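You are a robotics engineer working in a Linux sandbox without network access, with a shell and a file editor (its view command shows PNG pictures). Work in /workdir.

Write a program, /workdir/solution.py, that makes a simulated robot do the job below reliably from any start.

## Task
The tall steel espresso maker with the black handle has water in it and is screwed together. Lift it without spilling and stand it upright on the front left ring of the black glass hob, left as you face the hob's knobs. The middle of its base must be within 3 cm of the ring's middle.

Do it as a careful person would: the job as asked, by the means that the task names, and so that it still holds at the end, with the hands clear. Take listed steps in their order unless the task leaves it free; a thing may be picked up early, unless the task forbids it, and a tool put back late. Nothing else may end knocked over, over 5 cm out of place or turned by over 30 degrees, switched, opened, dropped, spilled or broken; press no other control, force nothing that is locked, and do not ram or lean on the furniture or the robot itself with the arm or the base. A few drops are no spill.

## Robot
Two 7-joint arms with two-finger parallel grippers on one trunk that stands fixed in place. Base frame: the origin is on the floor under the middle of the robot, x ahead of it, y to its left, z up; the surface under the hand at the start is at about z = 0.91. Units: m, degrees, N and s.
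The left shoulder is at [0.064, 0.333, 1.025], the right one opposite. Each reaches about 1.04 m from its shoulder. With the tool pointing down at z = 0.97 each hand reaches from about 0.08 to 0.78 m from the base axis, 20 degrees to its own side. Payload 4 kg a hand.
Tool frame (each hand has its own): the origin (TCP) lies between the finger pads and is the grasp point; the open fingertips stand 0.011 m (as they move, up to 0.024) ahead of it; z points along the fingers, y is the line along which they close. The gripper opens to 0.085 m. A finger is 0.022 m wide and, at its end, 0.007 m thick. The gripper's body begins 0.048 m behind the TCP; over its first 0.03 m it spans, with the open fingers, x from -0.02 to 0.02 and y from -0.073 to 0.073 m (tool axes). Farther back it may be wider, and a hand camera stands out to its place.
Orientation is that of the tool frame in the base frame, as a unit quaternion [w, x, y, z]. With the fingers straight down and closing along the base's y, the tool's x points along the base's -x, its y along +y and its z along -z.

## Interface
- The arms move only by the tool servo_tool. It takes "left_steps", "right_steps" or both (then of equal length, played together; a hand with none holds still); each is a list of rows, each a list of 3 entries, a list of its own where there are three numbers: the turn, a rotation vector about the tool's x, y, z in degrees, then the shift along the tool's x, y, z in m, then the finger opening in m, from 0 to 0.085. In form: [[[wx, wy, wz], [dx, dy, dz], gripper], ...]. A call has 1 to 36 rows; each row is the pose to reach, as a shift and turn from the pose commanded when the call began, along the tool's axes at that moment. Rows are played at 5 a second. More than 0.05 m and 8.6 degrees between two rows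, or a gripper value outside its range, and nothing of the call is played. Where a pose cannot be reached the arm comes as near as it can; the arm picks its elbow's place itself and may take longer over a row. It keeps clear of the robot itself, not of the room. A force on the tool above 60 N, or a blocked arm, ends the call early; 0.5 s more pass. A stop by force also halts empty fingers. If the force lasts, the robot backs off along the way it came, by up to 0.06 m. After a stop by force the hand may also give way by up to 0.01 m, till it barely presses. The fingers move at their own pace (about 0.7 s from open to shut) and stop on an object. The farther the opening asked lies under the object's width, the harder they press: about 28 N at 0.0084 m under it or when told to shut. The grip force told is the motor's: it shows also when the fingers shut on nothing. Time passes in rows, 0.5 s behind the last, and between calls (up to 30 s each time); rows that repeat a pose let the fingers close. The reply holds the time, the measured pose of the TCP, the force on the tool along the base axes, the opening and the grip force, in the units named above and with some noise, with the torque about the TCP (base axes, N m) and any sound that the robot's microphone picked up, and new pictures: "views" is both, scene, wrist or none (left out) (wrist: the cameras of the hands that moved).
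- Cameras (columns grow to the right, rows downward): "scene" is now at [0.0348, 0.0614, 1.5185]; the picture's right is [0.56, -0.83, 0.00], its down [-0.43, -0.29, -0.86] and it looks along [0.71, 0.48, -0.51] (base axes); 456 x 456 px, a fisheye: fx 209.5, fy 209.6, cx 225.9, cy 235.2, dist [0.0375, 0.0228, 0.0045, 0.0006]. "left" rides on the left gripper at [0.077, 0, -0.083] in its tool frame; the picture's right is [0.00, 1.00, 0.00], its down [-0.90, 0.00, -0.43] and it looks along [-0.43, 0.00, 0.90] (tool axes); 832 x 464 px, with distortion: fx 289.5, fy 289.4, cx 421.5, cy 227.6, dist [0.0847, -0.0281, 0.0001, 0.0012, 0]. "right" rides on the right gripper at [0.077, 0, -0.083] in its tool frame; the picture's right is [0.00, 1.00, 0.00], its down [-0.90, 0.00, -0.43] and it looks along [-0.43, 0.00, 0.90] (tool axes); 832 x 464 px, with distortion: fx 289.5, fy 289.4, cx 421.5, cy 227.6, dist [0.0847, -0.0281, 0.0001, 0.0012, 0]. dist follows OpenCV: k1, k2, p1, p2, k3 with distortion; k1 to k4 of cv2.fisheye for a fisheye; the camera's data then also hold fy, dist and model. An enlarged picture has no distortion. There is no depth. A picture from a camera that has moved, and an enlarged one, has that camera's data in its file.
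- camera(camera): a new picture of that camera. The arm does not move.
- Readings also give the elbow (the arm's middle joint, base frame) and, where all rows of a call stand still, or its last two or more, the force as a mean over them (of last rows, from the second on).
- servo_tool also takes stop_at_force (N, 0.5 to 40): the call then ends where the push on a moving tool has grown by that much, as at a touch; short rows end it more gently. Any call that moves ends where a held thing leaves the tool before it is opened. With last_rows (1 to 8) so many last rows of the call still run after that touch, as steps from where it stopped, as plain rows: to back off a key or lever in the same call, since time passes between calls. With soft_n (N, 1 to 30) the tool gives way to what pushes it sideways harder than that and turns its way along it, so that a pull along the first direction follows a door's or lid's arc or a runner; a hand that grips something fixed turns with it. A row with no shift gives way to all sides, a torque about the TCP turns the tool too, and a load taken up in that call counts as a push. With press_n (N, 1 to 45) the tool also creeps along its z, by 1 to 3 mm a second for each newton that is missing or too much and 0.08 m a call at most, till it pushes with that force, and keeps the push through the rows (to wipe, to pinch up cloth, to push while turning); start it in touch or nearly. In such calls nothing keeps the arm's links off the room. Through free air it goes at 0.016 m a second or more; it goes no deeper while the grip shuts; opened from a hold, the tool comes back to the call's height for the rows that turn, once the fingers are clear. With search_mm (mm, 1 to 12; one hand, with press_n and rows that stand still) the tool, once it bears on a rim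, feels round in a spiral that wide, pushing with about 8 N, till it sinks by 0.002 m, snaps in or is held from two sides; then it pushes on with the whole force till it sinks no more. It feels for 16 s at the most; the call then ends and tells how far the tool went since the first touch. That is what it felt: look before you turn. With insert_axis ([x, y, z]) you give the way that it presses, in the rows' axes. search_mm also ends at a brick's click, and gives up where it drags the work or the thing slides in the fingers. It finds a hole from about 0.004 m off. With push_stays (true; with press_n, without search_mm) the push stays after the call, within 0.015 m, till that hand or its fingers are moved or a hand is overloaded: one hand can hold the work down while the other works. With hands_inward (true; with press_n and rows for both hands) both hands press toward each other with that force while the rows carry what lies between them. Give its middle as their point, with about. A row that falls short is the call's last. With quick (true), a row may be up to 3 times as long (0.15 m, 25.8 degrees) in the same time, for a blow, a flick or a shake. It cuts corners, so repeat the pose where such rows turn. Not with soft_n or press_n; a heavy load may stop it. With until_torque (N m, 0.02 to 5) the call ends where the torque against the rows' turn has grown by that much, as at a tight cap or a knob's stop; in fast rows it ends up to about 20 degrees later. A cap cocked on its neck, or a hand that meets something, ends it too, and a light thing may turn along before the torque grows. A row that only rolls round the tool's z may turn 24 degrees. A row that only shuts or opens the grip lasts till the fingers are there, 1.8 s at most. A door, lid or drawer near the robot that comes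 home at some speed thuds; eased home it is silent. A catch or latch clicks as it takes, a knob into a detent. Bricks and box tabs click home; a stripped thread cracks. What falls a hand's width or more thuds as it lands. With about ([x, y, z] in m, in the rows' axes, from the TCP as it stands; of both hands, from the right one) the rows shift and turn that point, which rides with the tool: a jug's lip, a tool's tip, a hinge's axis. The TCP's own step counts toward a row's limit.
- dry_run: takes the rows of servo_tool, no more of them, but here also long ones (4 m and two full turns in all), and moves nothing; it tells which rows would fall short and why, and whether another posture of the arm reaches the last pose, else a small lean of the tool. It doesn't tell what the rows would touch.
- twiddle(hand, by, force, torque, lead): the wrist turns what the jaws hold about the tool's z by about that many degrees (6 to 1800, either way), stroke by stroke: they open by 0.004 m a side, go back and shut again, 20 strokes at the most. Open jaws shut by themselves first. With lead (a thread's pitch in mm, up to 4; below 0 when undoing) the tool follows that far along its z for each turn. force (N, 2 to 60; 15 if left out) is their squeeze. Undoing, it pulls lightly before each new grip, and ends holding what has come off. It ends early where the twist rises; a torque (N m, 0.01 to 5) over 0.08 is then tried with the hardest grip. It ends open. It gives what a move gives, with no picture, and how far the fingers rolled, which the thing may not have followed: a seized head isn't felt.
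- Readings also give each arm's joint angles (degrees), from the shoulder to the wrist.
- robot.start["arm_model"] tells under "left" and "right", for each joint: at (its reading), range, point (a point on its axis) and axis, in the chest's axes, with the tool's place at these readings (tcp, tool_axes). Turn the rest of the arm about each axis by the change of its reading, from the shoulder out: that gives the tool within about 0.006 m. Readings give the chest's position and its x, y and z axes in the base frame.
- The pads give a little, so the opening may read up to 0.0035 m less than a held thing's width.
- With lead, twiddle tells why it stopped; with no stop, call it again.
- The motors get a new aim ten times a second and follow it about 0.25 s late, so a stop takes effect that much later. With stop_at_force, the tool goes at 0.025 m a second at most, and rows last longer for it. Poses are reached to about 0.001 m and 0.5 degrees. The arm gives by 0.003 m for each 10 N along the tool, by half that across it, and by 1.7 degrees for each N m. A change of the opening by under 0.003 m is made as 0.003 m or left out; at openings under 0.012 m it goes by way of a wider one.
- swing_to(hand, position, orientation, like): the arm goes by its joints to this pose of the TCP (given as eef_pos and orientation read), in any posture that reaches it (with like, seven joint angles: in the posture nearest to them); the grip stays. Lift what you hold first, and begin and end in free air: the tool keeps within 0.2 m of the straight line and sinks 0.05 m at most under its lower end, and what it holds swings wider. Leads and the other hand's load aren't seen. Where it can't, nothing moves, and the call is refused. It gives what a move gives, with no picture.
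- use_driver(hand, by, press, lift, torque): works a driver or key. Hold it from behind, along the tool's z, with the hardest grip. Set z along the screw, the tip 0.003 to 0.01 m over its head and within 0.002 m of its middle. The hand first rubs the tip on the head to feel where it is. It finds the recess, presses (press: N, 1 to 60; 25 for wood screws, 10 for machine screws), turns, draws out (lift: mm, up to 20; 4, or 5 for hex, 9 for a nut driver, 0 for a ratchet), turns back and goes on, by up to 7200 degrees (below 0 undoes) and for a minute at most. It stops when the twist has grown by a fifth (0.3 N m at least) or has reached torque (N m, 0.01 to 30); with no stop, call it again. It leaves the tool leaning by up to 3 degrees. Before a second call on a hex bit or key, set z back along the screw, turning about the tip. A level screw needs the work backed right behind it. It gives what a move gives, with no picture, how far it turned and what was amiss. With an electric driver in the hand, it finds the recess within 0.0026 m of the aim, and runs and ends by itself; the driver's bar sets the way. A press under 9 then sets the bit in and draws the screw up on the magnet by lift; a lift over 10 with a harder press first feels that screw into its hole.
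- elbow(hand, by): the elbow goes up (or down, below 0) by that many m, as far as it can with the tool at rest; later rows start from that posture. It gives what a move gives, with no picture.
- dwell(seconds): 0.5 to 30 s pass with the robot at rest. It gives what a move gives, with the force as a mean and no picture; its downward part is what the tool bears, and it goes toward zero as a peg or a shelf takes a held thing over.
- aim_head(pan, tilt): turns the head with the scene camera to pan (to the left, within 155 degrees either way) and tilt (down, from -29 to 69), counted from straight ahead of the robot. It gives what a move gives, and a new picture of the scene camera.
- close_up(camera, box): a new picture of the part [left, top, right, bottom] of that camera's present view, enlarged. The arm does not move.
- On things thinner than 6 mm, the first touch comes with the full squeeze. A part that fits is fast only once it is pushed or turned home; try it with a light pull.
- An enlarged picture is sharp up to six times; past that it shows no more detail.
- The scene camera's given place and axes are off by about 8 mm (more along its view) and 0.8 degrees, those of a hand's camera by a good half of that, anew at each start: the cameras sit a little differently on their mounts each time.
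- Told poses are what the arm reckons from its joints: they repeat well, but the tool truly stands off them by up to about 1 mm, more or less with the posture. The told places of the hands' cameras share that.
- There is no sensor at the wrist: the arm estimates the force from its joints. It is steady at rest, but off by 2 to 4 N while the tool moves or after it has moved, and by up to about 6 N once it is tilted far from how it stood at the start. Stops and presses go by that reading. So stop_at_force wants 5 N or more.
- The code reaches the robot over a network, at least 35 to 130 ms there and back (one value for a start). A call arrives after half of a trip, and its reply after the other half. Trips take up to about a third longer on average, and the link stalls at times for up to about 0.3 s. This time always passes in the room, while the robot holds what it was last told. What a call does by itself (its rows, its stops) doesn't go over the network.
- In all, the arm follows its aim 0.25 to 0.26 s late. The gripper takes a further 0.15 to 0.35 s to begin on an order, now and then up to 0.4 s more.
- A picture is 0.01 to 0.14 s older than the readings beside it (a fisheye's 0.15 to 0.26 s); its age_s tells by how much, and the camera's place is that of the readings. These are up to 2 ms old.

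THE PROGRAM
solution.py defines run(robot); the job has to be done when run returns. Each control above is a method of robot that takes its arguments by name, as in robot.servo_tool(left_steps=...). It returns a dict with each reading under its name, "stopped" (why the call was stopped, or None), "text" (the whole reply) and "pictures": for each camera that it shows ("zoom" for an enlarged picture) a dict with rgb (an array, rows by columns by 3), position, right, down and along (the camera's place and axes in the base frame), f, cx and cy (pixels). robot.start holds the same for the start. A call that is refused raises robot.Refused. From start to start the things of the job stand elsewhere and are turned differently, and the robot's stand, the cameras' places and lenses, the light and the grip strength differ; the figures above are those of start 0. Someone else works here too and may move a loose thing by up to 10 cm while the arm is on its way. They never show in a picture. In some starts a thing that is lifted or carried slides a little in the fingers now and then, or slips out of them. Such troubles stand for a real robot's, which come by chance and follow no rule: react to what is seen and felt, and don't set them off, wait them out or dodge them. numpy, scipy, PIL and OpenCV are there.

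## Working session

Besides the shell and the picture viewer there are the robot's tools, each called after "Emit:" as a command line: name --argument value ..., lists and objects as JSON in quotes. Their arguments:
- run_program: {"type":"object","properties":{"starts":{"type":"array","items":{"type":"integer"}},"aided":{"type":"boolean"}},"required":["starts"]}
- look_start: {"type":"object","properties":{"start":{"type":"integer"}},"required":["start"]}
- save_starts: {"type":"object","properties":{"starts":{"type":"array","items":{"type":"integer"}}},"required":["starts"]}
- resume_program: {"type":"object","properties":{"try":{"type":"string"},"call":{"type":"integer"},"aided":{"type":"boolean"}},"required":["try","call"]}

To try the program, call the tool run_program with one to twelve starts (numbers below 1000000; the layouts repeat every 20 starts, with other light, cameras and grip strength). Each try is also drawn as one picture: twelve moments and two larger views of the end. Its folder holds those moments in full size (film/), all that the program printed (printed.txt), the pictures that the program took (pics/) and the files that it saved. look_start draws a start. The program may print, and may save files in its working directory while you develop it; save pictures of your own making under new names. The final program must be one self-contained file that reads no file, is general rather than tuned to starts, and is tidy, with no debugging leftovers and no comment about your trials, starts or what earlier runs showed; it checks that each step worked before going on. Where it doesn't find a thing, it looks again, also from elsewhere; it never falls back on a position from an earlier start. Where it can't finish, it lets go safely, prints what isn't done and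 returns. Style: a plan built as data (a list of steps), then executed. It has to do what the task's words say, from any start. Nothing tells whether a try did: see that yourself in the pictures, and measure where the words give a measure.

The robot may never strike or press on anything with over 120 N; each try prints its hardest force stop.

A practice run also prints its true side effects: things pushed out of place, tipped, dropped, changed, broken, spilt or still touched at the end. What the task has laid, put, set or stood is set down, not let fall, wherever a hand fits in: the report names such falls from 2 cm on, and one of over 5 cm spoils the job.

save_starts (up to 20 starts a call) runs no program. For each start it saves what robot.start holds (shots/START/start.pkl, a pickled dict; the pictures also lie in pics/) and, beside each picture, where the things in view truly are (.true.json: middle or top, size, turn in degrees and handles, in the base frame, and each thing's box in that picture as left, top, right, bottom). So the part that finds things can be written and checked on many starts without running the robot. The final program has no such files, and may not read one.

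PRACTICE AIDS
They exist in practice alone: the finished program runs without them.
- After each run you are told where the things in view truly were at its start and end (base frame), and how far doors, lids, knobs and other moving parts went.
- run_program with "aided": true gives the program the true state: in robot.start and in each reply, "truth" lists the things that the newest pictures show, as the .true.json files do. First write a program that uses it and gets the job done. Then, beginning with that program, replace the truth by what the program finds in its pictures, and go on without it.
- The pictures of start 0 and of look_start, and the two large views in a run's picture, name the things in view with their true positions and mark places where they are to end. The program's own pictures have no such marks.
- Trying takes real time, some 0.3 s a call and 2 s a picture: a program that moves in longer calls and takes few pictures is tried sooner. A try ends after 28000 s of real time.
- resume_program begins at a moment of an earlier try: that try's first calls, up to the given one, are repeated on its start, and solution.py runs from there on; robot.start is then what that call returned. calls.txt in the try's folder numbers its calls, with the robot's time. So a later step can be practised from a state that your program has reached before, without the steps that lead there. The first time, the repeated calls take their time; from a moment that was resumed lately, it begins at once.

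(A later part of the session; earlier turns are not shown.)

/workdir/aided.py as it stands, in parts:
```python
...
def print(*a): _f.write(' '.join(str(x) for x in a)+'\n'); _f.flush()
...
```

View /workdir/runs/017_start20001/film.png

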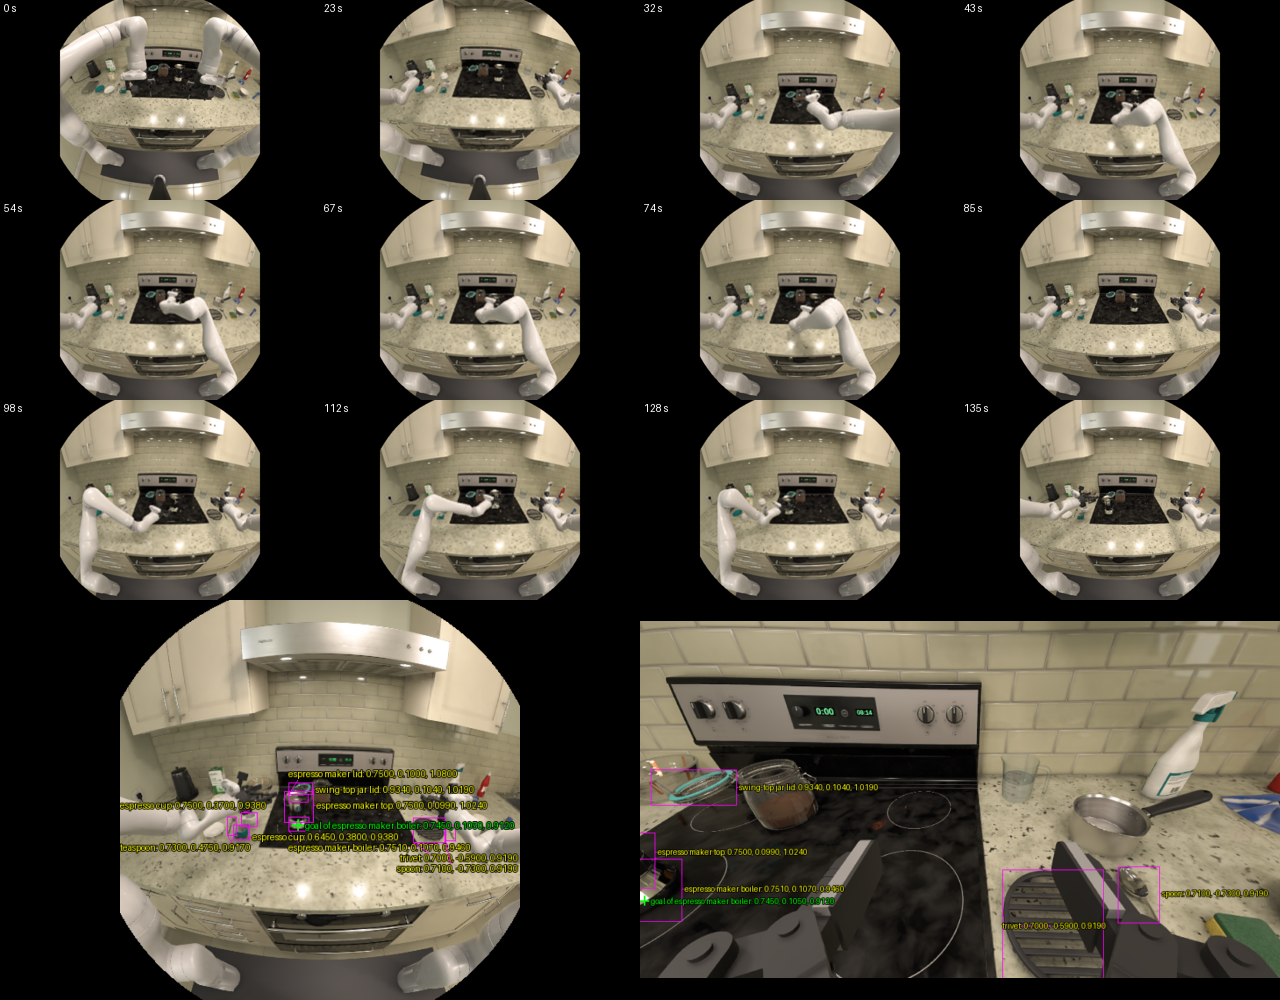

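```bash
cd /workdir && cat runs/017_start20001/printed.txt; cat runs/017_start20001/calls.txt | cut -c1-200; ls runs/017_start20001/pics | head -80; sed -n 400,743p solution.py
```

```text
The espresso maker has shifted in the fingers: 2.6 cm down, leaning by 1 degrees.
Step 'carry to the ring' failed: the fingers do not hold the espresso maker squarely round its body
The espresso maker stands on the front left ring, 5 mm off its middle.
1 1.2 s servo_tool
2 2.4 s servo_tool
3 12.3 s swing_to
4 22.6 s swing_to
5 23.9 s aim_head
6 24.0 s close_up
7 31.8 s swing_to
8 31.9 s camera
9 37.2 s swing_to
10 37.2 s camera
11 40.7 s servo_tool
12 40.7 s camera
13 42.6 s servo_tool
14 42.6 s camera
15 44.2 s servo_tool
16 44.3 s camera
17 46.1 s servo_tool
18 46.2 s camera
19 48.4 s servo_tool
20 48.5 s camera
21 50.9 s servo_tool
22 51.0 s camera
23 54.2 s servo_tool
24 54.3 s camera
25 58.0 s servo_tool
26 58.1 s camera
27 61.2 s servo_tool
28 66.5 s servo_tool
29 68.9 s servo_tool
30 70.9 s servo_tool
31 73.8 s servo_tool
32 76.0 s servo_tool
33 83.6 s swing_to
34 84.6 s aim_head
35 84.7 s close_up
36 91.4 s swing_to
37 91.5 s camera
38 94.6 s swing_to
39 94.7 s camera
40 98.2 s servo_tool
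41 98.3 s camera
42 100.0 s servo_tool
43 100.1 s camera
44 101.8 s servo_tool
45 101.8 s camera
46 103.6 s servo_tool
47 103.7 s camera
48 105.9 s servo_tool
49 106.0 s camera
50 108.4 s servo_tool
51 108.5 s camera
52 112.0 s servo_tool
53 112.0 s camera
54 114.5 s servo_tool
55 114.6 s camera
56 117.0 s servo_tool
57 117.1 s camera
58 119.6 s elbow
59 121.7 s servo_tool
60 121.7 s camera
61 127.7 s servo_tool
62 130.1 s servo_tool
63 132.8 s servo_tool
64 134.9 s servo_tool
65 135.1 s camera
000_left.json
000_left.png
000_right.json
000_right.png
000_scene.json
000_scene.png
007_scene.json
007_scene.png
008_zoom.json
008_zoom.png
011_right.json
011_right.png
014_right.json
014_right.png
016_right.json
016_right.png
019_right.json
019_right.png
021_right.json
021_right.png
023_right.json
023_right.png
026_right.json
026_right.png
028_right.json
028_right.png
031_right.json
031_right.png
033_right.json
033_right.png
045_scene.json
045_scene.png
046_zoom.json
046_zoom.png
049_left.json
049_left.png
051_left.json
051_left.png
054_left.json
054_left.png
056_left.json
056_left.png
058_left.json
058_left.png
061_left.json
061_left.png
063_left.json
063_left.png
065_left.json
065_left.png
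068_left.json
068_left.png
070_left.json
070_left.png
072_left.json
072_left.png
076_left.json
076_left.png
083_left.json
083_left.png

    limits = ([-170, -120, -170, 2, -170, -115, -170], [170, 120, 170, 145, 170, 0, 170])
    return least_squares(error, [0, 30, 0, 100, 0, -30, 0], bounds=limits).x.tolist()


class Arm:
    """One arm with its gripper and its camera."""

    def __init__(self, robot, hand):
        self.robot, self.hand = robot, hand
        self.reading = robot.start
        self.grip = OPEN
        self.camera_offset, self.offset_quality = np.zeros(3), 0.25

    def read(self, name):
        return self.reading[f"{self.hand}_{name}"]

    @property
    def tcp(self):
        return np.array(self.read("eef_pos"))

    @property
    def axes(self):
        return Rotation.from_quat(np.roll(self.read("orientation"), -1)).as_matrix()

    @property
    def azimuth(self):
        return azimuth_of(self.axes[:, 2])

    def play(self, rows, **options):
        """Plays rows of turn and shift; tells why they were stopped, if they were."""
        steps = [[list(map(float, turn)), list(map(float, shift)), self.grip] for turn, shift in rows]
        self.reading = self.robot.servo_tool(**{f"{self.hand}_steps": steps}, **options)
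        return self.reading["stopped"]

    def glide(self, shift, azimuth=None, step=0.03, **options):
        """Moves in a straight line, by a shift in the base's axes."""
        turn = np.zeros(3)
        if azimuth is not None:
            turn = Rotation.from_matrix(self.axes.T @ tool_axes(azimuth)).as_rotvec(degrees=True)
        count = int(np.clip(max(np.linalg.norm(shift) / step, np.linalg.norm(turn) / 4) + 1, 1, 35))
        shares = [*np.arange(1, count + 1) / count, 1]
        return self.play([(turn * share, self.axes.T @ shift * share) for share in shares], **options)

    def move(self, tcp, azimuth=None, step=0.03):
        stopped = self.glide(tcp - self.tcp, azimuth, step)
        self.confirm(stopped, tcp)

    def is_low(self):
        return self.tcp[2] < HOB_Z + VIEW_HEIGHT - 0.03

    def swing(self, tcp, azimuth, swivel=0):
        if self.is_low():
            raise Setback(f"the {self.hand} hand is too low to swing")
        orientation = np.roll(Rotation.from_matrix(tool_axes(azimuth)).as_quat(), 1)
        self.reading = self.robot.swing_to(
            hand=self.hand, position=tcp.tolist(), orientation=orientation.tolist(),
            like=joint_angles(self.robot.start, self.hand, tcp, azimuth, swivel))
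        self.confirm(self.reading["stopped"], tcp)

    def confirm(self, stopped, tcp):
        if stopped or np.linalg.norm(self.tcp - tcp) > 0.012:
            raise Setback(f"the {self.hand} hand: {stopped or 'it fell short'}")

    def set_grip(self, grip):
        self.grip = grip
        self.play([(np.zeros(3), np.zeros(3))] * 5)

    def raise_elbow(self):
        top = posture(self.hand, self.tcp, self.azimuth)
        if top is not None and top.elbow[2] - self.read("elbow")[2] > 0.04:
            self.reading = self.robot.elbow(hand=self.hand, by=float(top.elbow[2] - self.read("elbow")[2]))

    def park(self):
        place = above([0.58, 0.44 * SIDE[self.hand]], VIEW_HEIGHT)
        if np.linalg.norm(self.tcp - place) < 0.02:
            return
        try:
            self.swing(place, 0)
        except self.robot.Refused:
            self.move(self.tcp + (place - self.tcp) / 3)
            self.swing(place, 0)

    def picture(self):
        picture = dict(self.robot.camera(camera=self.hand)["pictures"][self.hand])
        if self.grip == OPEN:
            offset, quality = find_camera_offset(picture, self.tcp, self.axes)
            if quality > self.offset_quality:
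                self.camera_offset, self.offset_quality = offset, quality
        picture["position"] = picture["position"] + self.axes @ self.camera_offset
        return picture


class Job:
    """What is known of the scene, and the steps that work on it."""

    def __init__(self, robot):
        self.robot = robot
        self.arms = {hand: Arm(robot, hand) for hand in SIDE}
        self.pot = self.handle = self.ring = self.grasp = None
        self.obstacles = []
        self.hold = FIRM_HOLD

    @property
    def arm(self):
        return self.arms[self.grasp.hand]

    def raise_hands(self):
        for hand, arm in self.arms.items():
            arm.move(above(arm.tcp + [0, 0.05 * SIDE[hand], 0], VIEW_HEIGHT))

    def park_hands(self):
        for arm in self.arms.values():
            arm.park()

    def head_picture(self, pan, tilt):
        """An enlarged picture of the hob."""
        wide = self.robot.aim_head(pan=pan, tilt=tilt)["pictures"]["scene"]
        x, y = project(wide, above(HOB_AREA[0], 0.02))
        box = [int(x) - 100, int(y) - 80, int(x) + 100, int(y) + 70]
        return self.robot.close_up(camera="scene", box=box)["pictures"]["zoom"]

    def viewpoints(self):
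        """Pictures of the whole hob, each from another place."""
        yield self.head_picture(0, 35)
        for hand, arm in self.arms.items():
            arm.swing(above([0.5, 0.1 * SIDE[hand] - 0.05], VIEW_HEIGHT), 0)
            picture = arm.picture()
            arm.park()
            yield picture
        yield self.head_picture(-10, 45)

    def survey(self):
        ring = None
        for picture in self.viewpoints():
            self.pot = find_pot(picture, *HOB_AREA, least=0.58)
            ring = find_front_left_ring(picture) if ring is None else ring
            if self.pot is not None and ring is not None:
                self.ring = ring
                self.handle = find_handle(picture, self.pot)
                self.obstacles = find_obstacles(picture, ring)
                self.grasp = best_grasp(self.pot, self.handle, self.obstacles)
                return
        raise Setback("no upright espresso maker is seen" if self.pot is None else "the ring is not seen")

    def measure_ring(self):
        """Looks at the ring from close by; what the head saw is corrected by the difference."""
        hand, view = self.grasp.hand, (0.19, VIEW_HEIGHT)
        azimuth = easy_azimuth(hand, self.ring, [view], azimuth_of(self.ring - SHOULDER[hand]))
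        self.arm.swing(station(self.ring, azimuth, *view), azimuth)
        ring = find_ring(self.arm.picture(), self.ring, 0.08)
        if ring is None:
            raise Setback("the hand's camera does not show the ring")
        error, self.ring = ring - self.ring, ring
        self.pot = self.pot + error
        self.obstacles = [Obstacle(place + error, radius) for place, radius in self.obstacles]

    def add_obstacles(self, picture):
        for seen in find_obstacles(picture, self.ring):
            if all(apart(seen.place, place) > 0.06 for place in [self.pot, *(o.place for o in self.obstacles)]):
                self.obstacles.append(seen)

    def face_pot(self):
        """Looks down at the maker along the way in, till that way suits what is seen."""
        for _ in range(4):
            hand, azimuth, swivel = self.grasp
            self.arm.swing(station(self.pot, azimuth, 0.2, VIEW_HEIGHT), azimuth, swivel)
            picture = self.arm.picture()
            expected, self.pot = self.pot, find_pot(picture, self.pot, 0.15)
            if self.pot is None:
                raise Setback("the hand's camera does not show the espresso maker")
            self.add_obstacles(picture)
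            handle = find_handle(picture, self.pot)
            if abs(wrapped(handle - self.handle)) > 25:
                self.handle = handle
            scene = (self.pot, self.handle, self.obstacles)
            best = best_grasp(*scene)
            if grasp_cost(self.grasp, *scene) > grasp_cost(best, *scene) + 5:
                if best.hand != hand:
                    self.arm.park()
                self.grasp = best
            elif apart(expected, self.pot) < 0.04:
                return
        raise Setback("no way in to the espresso maker holds")

    def approach(self, back, height):
        azimuth = self.grasp.azimuth
        self.arm.move(station(self.pot, azimuth, back, height), azimuth, step=0.02)
        picture = self.arm.picture()
        pot = find_pot(picture, self.pot, 0.03)
        if pot is None or apart(pot, self.pot) > 0.015:
            raise Setback("the espresso maker is no longer where it was")
        self.pot = pot
        self.add_obstacles(picture)

    def see_hold(self, picture, *where):
        return fit_hold(picture, self.arm.tcp, self.arm.azimuth, self.handle - self.grasp.azimuth, *where)

    def enclose(self):
        azimuth = self.grasp.azimuth
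        self.arm.move(station(self.pot, azimuth), azimuth, step=0.01)
        picture = self.arm.picture()
        _, quality = self.see_hold(picture, FIRM_HOLD)
        if quality < 0.3 and find_pot(picture, self.pot, 0.12) is not None:
            raise Setback("the espresso maker is not between the fingers")

    def check_hold(self):
        if abs(self.arm.read("opening") - BODY_WIDTH) > 0.005:
            raise Setback("the fingers do not hold the espresso maker squarely round its body")

    def grip(self):
        self.arm.set_grip(SHUT)
        self.hold = FIRM_HOLD
        self.check_hold()

    def watch_hold(self):
        """Sees whether the maker has slid or turned in the fingers."""
        self.check_hold()
        picture = self.arm.picture()
        _, unchanged = self.see_hold(picture, self.hold)
        hold, quality = self.see_hold(picture, Hold(0.004, 0.138, 0), (0.008, 0.002, 0.038, 24))
        if quality > max(unchanged + 0.08, 0.3):
            self.hold = hold
            print(f"The espresso maker has shifted in the fingers: {100 * (hold.depth - GRASP_HEIGHT):.1f} cm down, "
                  f"leaning by {abs(hold.lean):.0f} degrees.")
        self.pot = above(self.arm.tcp + self.hold.stand * heading(self.arm.azimuth))
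        if abs(self.hold.lean) > MAX_LEAN:
            raise Setback("the espresso maker has turned in the fingers")

    def lift(self):
        """Brings the maker's foot to LIFT above the glass, nearer to the shoulder if it is too heavy here."""
        arm = self.arm
        ordered, nearer = arm.tcp[2], np.zeros(3)
        for _ in range(10):
            self.watch_hold()
            height = HOB_Z + self.hold.hang + LIFT
            if arm.tcp[2] > height - 0.008:
                return
            stopped = arm.glide(nearer + (height - ordered) * UP, step=0.006)
            ordered = arm.tcp[2] if stopped else height
            nearer = 0.03 * heading(azimuth_of(SHOULDER[arm.hand] - arm.tcp)) * (arm.tcp[2] <= height - 0.008)
        arm.glide((arm.tcp[2] - ordered) * UP, step=0.006)
        raise Setback("the espresso maker does not come up")

    def carry_to(self, place, azimuth):
        self.arm.move(station(place, azimuth, self.hold.stand, self.hold.hang + LIFT), azimuth, step=0.016)
        self.lift()
        self.arm.raise_elbow()

    def carry(self):
        for place, azimuth in carry_path(self.grasp, self.pot, self.ring, self.obstacles):
            self.carry_to(place, azimuth)
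        if apart(self.pot, self.ring) > 0.006:
            self.carry_to(self.ring, self.arm.azimuth)

    def set_down(self):
        """Goes down till the hob bears the maker; a touch that comes early has to come twice."""
        arm = self.arm
        for _ in range(2):
            stopped = arm.glide((HOB_Z + GRASP_HEIGHT - 0.008 - arm.tcp[2]) * UP, step=0.002, stop_at_force=9)
            if arm.tcp[2] < HOB_Z + self.hold.hang + 0.004:
                return
        if not stopped:
            raise Setback("the espresso maker does not come down on the hob")

    def let_go(self):
        """Opens the fingers and brings them under the flared rim, which is wider than they open."""
        arm = self.arm
        arm.set_grip(OPEN)
        if arm.read("opening") < OPEN - 0.003:
            raise Setback("the fingers did not open")
        for _ in range(3):
            if arm.tcp[2] < HOB_Z + GRASP_HEIGHT + 0.012:
                return
            arm.glide((HOB_Z + GRASP_HEIGHT - arm.tcp[2]) * UP, step=0.004, stop_at_force=15)
        raise Setback("the open fingers are held up beside the espresso maker")

    def withdraw(self):
        arm = self.arm
        if arm.is_low():
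            arm.move(arm.tcp - 0.09 * heading(arm.azimuth), step=0.015)
            arm.move(above(arm.tcp - 0.07 * heading(arm.azimuth), VIEW_HEIGHT))

    def verify(self):
        picture = self.arm.picture()
        pot, ring = find_pot(picture, self.ring, 0.12), find_ring(picture, self.ring, 0.02)
        if pot is None:
            raise Setback("the espresso maker is not seen upright on the ring")
        miss = apart(pot, self.ring if ring is None else ring)
        if miss > TOLERANCE:
            raise Setback(f"the espresso maker stands {100 * miss:.1f} cm off the ring's middle")
        print(f"The espresso maker stands on the front left ring, {1000 * miss:.0f} mm off its middle.")

    def back_off(self):
        """Sets down what is held and gets clear; empty fingers open only when they are away."""
        if self.grasp is None:
            return
        if self.arm.grip == SHUT and self.arm.read("opening") > 0.004:
            self.set_down()
            self.let_go()
        self.withdraw()
        if self.arm.grip == SHUT:
            self.arm.set_grip(OPEN)


PREPARATION = [Step("raise the hands", Job.raise_hands)]
PLAN = [
    Step("clear the view", Job.park_hands),
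    Step("survey the hob", Job.survey),
    Step("measure the ring", Job.measure_ring),
    Step("face the espresso maker", Job.face_pot),
    Step("come down", Job.approach, (0.18, GRASP_HEIGHT + 0.03)),
    *(Step("come closer", Job.approach, (back, GRASP_HEIGHT)) for back in (0.13, 0.09, 0.05)),
    Step("reach round the body", Job.enclose),
    Step("grip", Job.grip),
    Step("lift", Job.lift),
    Step("carry to the ring", Job.carry),
    Step("set down", Job.set_down),
    Step("let go", Job.let_go),
    Step("withdraw", Job.withdraw),
    Step("check the result", Job.verify),
]
RECOVERY = [Step("back off", Job.back_off)]


def execute(job, steps):
    """Runs the steps in order; tells whether all of them worked."""
    for step in steps:
        try:
            step.action(job, *step.arguments)
        except (Setback, job.robot.Refused) as trouble:
            print(f"Step '{step.name}' failed: {trouble}")
            return False
    return True


def run(robot):
    job = Job(robot)
    execute(job, PREPARATION)
    for _ in range(ATTEMPTS):
        if execute(job, PLAN):
            return
        execute(job, RECOVERY)
    print("Not done: the espresso maker does not stand on the front left ring.")
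```

```bash
cd /workdir/runs/017_start20001 && python3 - <<'E'
from PIL import Image, ImageDraw
import glob
names=['026_right','028_right','031_right','033_right','046_zoom','083_left']
ims=[Image.open(f'pics/{n}.png').convert('RGB').resize((624,348)) for n in names]
W=Image.new('RGB',(1248,1044))
for i,(n,im) in enumerate(zip(names,ims)):
    ImageDraw.Draw(im).text((5,5),n,fill=(255,255,0))
    W.paste(im,((i%2)*624,(i//2)*348))
W.save('/tmp/m20001.png')
E
ls; ls film; cat pics/033_right.json | head -40
```

```text
calls.txt
film
film.png
pics
printed.txt
solution.py
00_0s.png
01_23s.png
02_32s.png
03_43s.png
04_54s.png
05_67s.png
06_74s.png
07_85s.png
08_98s.png
09_112s.png
10_128s.png
11_135s.png
{"position": [0.8044, -0.1392, 1.1716], "right": [-0.4209, -0.9071, 0.0049], "down": [-0.5061, 0.2304, -0.8312], "along": [0.7527, -0.3524, -0.556], "f": 289.5, "cx": 421.5, "cy": 227.6, "fy": 289.4, "dist": [0.0847, -0.0281, 0.0001, 0.0012, 0], "model": "radial", "age_s": 0.128}
```

View /tmp/m20001.png

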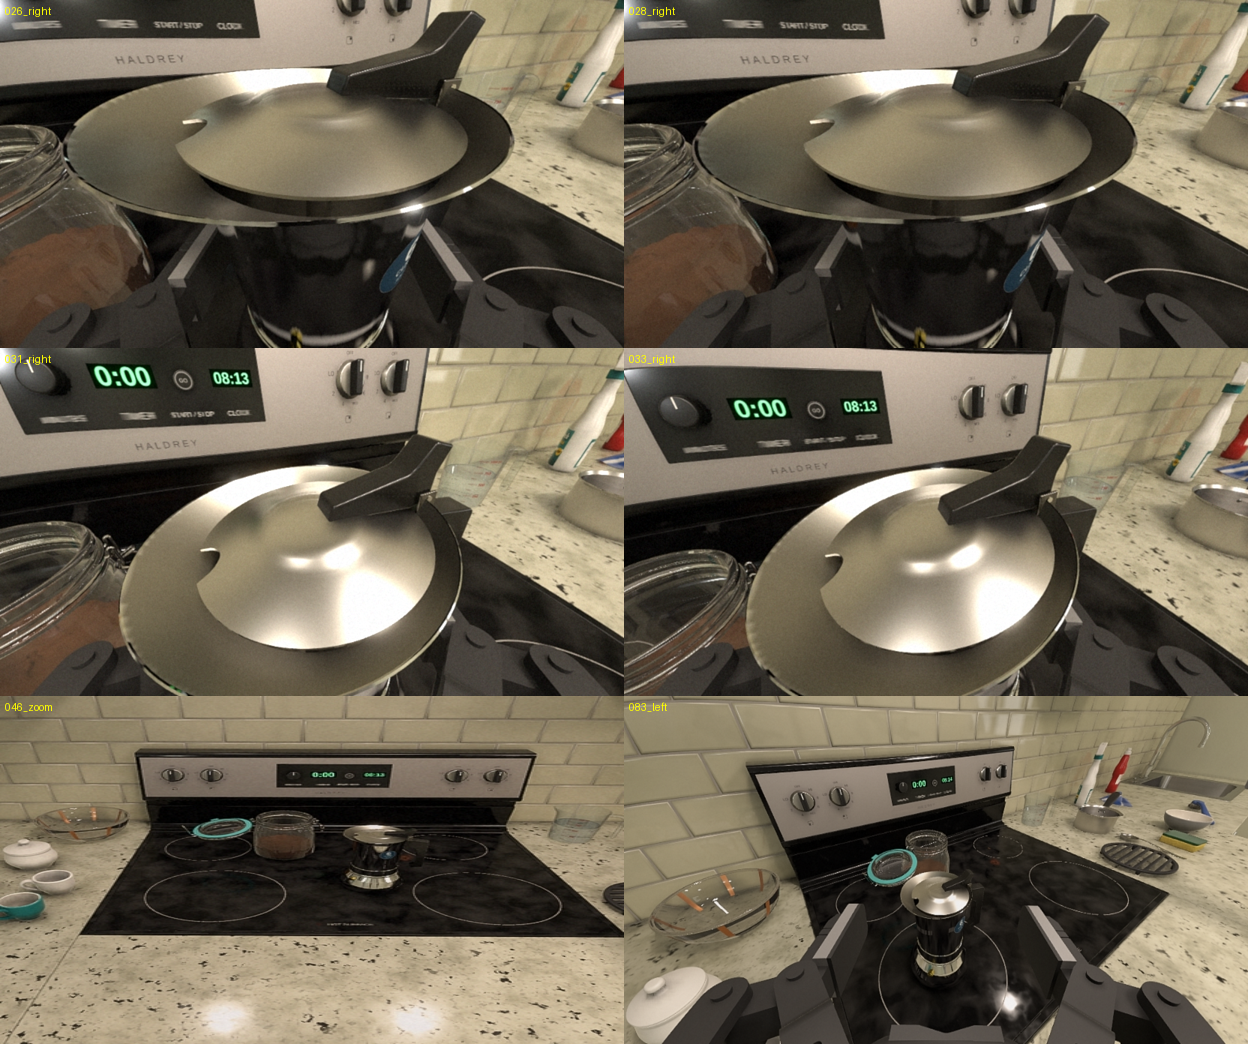

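```bash
cd /workdir && cp solution.py final_v5.py && cat > solution.py <<'E'
def run(robot):
    s = robot.start
    for k in ("t", "right_eef_pos", "right_opening", "right_grasp_force", "right_wrist_force", "stopped"):
        print(k, s.get(k))
    robot.camera(camera="right")
    robot.close_up(camera="scene", box=[170, 180, 300, 290])
E
```

```text
(no output)
```

Emit:
resume_program --try "017_start20001" --call 27

```text
start 20001: the program ran to its end; ended at 61 s after 2 calls; force stops 0; side effects: moka pot/cap is still touched; picture: runs/018_start20001/film.png
truly, at the start (base frame, m): espresso maker boiler middle [0.872, -0.171, 0.946], turned -94.0 degrees; front left ring top [0.745, 0.105, 0.912], turned -90.0 degrees; oven mode dial middle [0.325, 0.07, 0.802], turned to 0.0 degrees (shut 0.0, open 270.0); oven temperature dial middle [0.325, -0.27, 0.802], turned to 0.0 degrees (shut 0.0, open 260.0)
truly, at the end (base frame, m): espresso maker boiler middle [0.793, -0.16, 0.987], turned -96.0 degrees; front left ring top [0.745, 0.105, 0.912], turned -90.0 degrees; espresso maker top middle [0.794, -0.157, 1.065], turned -96.0 degrees; espresso maker lid middle [0.795, -0.147, 1.12], turned to -0.0 degrees (shut 0.0, open 108.0); swing-top jar clasp middle [0.992, -0.069, 1.005], turned to 33.0 degrees (shut 0.0, open 75.0); swing-top coffee jar middle [0.97, -0.003, 0.977], turned -71.0 degrees; espresso cup middle [0.645, 0.38, 0.938], turned 150.0 degrees; swing-top jar lid middle [0.934, 0.104, 1.019], turned to 192.0 degrees (shut 0.0, open 192.0); espresso cup middle [0.75, 0.37, 0.938], turned 110.0 degrees; saucer middle [0.68, 0.56, 0.918], turned -90.0 degrees; teaspoon middle [0.73, 0.475, 0.917], turned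 5.0 degrees; timer start key middle [1.124, -0.13, 1.126], slid to -0.0 (shut 0.0, open 0.002); timer dial middle [1.118, -0.022, 1.128], turned to 0.0 degrees (shut 0.0, open 300.0); sugar bowl lid middle [0.885, 0.445, 0.986], turned -90.0 degrees; rear right ring knob middle [1.117, -0.337, 1.128], turned to 0.0 degrees (shut 0.0, open 285.0); saucer middle [0.7, 0.7, 0.918], turned -90.0 degrees
truly, parts that move: oven mode dial turns from 0 (shut) to 270 (open) degrees: 0 at the start, 0 to 0 on the way, 0 at the end; oven temperature dial turns from 0 (shut) to 260 (open) degrees: 0 at the start, 0 to 0 on the way, 0 at the end; top cutlery unit drawer slides from 0 (shut) to 475 (open) mm: 0 at the start, 0 to 0 on the way, 0 at the end; espresso maker lid turns from 0 (shut) to 108 (open) degrees: -0 at the start, -0 to -0 on the way, -0 at the end; swing-top jar lid turns from 0 (shut) to 192 (open) degrees: 192 at the start, 192 to 192 on the way, 192 at the end; rear right ring knob turns from 0 (shut) to 285 (open) degrees: 0 at the start, 0 to 0 on the way, 0 at the end; front right ring knob turns from 0 (shut) to 285 (open) degrees: 0 at the start, 0 to 0 on the way, 0 at the end; rear left ring knob turns from 0 (shut) to 285 (open) degrees: 0 at the start, 0 to 0 on the way, 0 at the end
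t 61.2
right_eef_pos [0.7932, -0.1437, 1.083]
right_opening 0.0805
right_grasp_force 27.4
right_wrist_force [-1.7, 0.5, -8.0]
stopped None
```

```bash
cd /workdir && cp final_v5.py solution.py && md5sum solution.py && ls -dt runs/* | head -2 && ls $(ls -dt runs/* | head -1)/pics | tail -8
```

```text
cf23f6515d4c023d5a9f35618fcb69e6  solution.py
runs/018_start20001
runs/017_start20001
037_right.json
037_right.png
038_zoom.json
038_zoom.png
```

View /workdir/runs/018_start20001/pics/037_right.png

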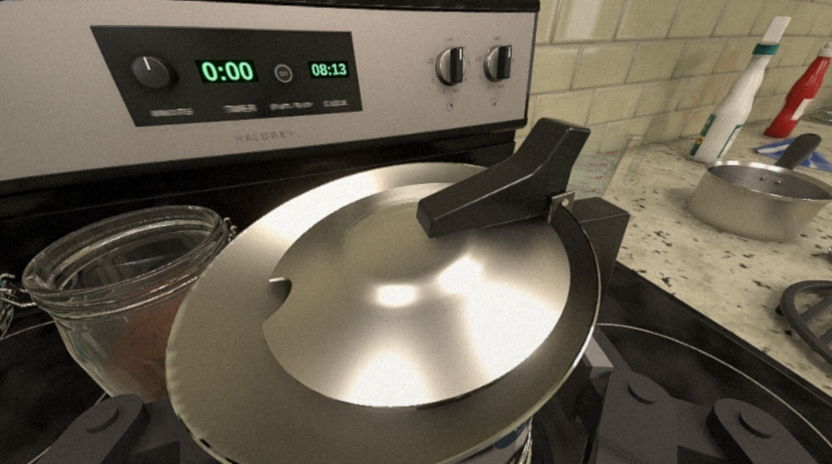

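```bash
cd /workdir && md5sum solution.py && python3 -m py_compile solution.py && for d in runs/*/; do if [ -f $d/solution.py ] && cmp -s $d/solution.py solution.py; then echo "$d: $(tr '\n' '|' < $d/printed.txt)"; fi; done
```

```text
cf23f6515d4c023d5a9f35618fcb69e6  solution.py
runs/016_start14208/: The espresso maker stands on the front left ring, 6 mm off its middle.|
runs/016_start3102/: The espresso maker stands on the front left ring, 1 mm off its middle.|
runs/016_start8613/: The espresso maker stands on the front left ring, 7 mm off its middle.|
runs/017_start20001/: The espresso maker has shifted in the fingers: 2.6 cm down, leaning by 1 degrees.|Step 'carry to the ring' failed: the fingers do not hold the espresso maker squarely round its body|The espresso maker stands on the front left ring, 5 mm off its middle.|
runs/017_start21003/: The espresso maker stands on the front left ring, 2 mm off its middle.|
runs/017_start22005/: The espresso maker stands on the front left ring, 1 mm off its middle.|
runs/017_start23008/: The espresso maker stands on the front left ring, 1 mm off its middle.|
runs/017_start24009/: The espresso maker stands on the front left ring, 5 mm off its middle.|
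runs/017_start25010/: The espresso maker stands on the front left ring, 4 mm off its middle.|
runs/017_start26013/: The espresso maker stands on the front left ring, 2 mm off its middle.|
runs/017_start27014/: The espresso maker stands on the front left ring, 3 mm off its middle.|
runs/017_start28016/: The espresso maker stands on the front left ring, 2 mm off its middle.|
runs/017_start29018/: The espresso maker stands on the front left ring, 3 mm off its middle.|
runs/017_start30019/: The espresso maker stands on the front left ring, 2 mm off its middle.|
runs/017_start31007/: The espresso maker stands on the front left ring, 3 mm off its middle.|
```

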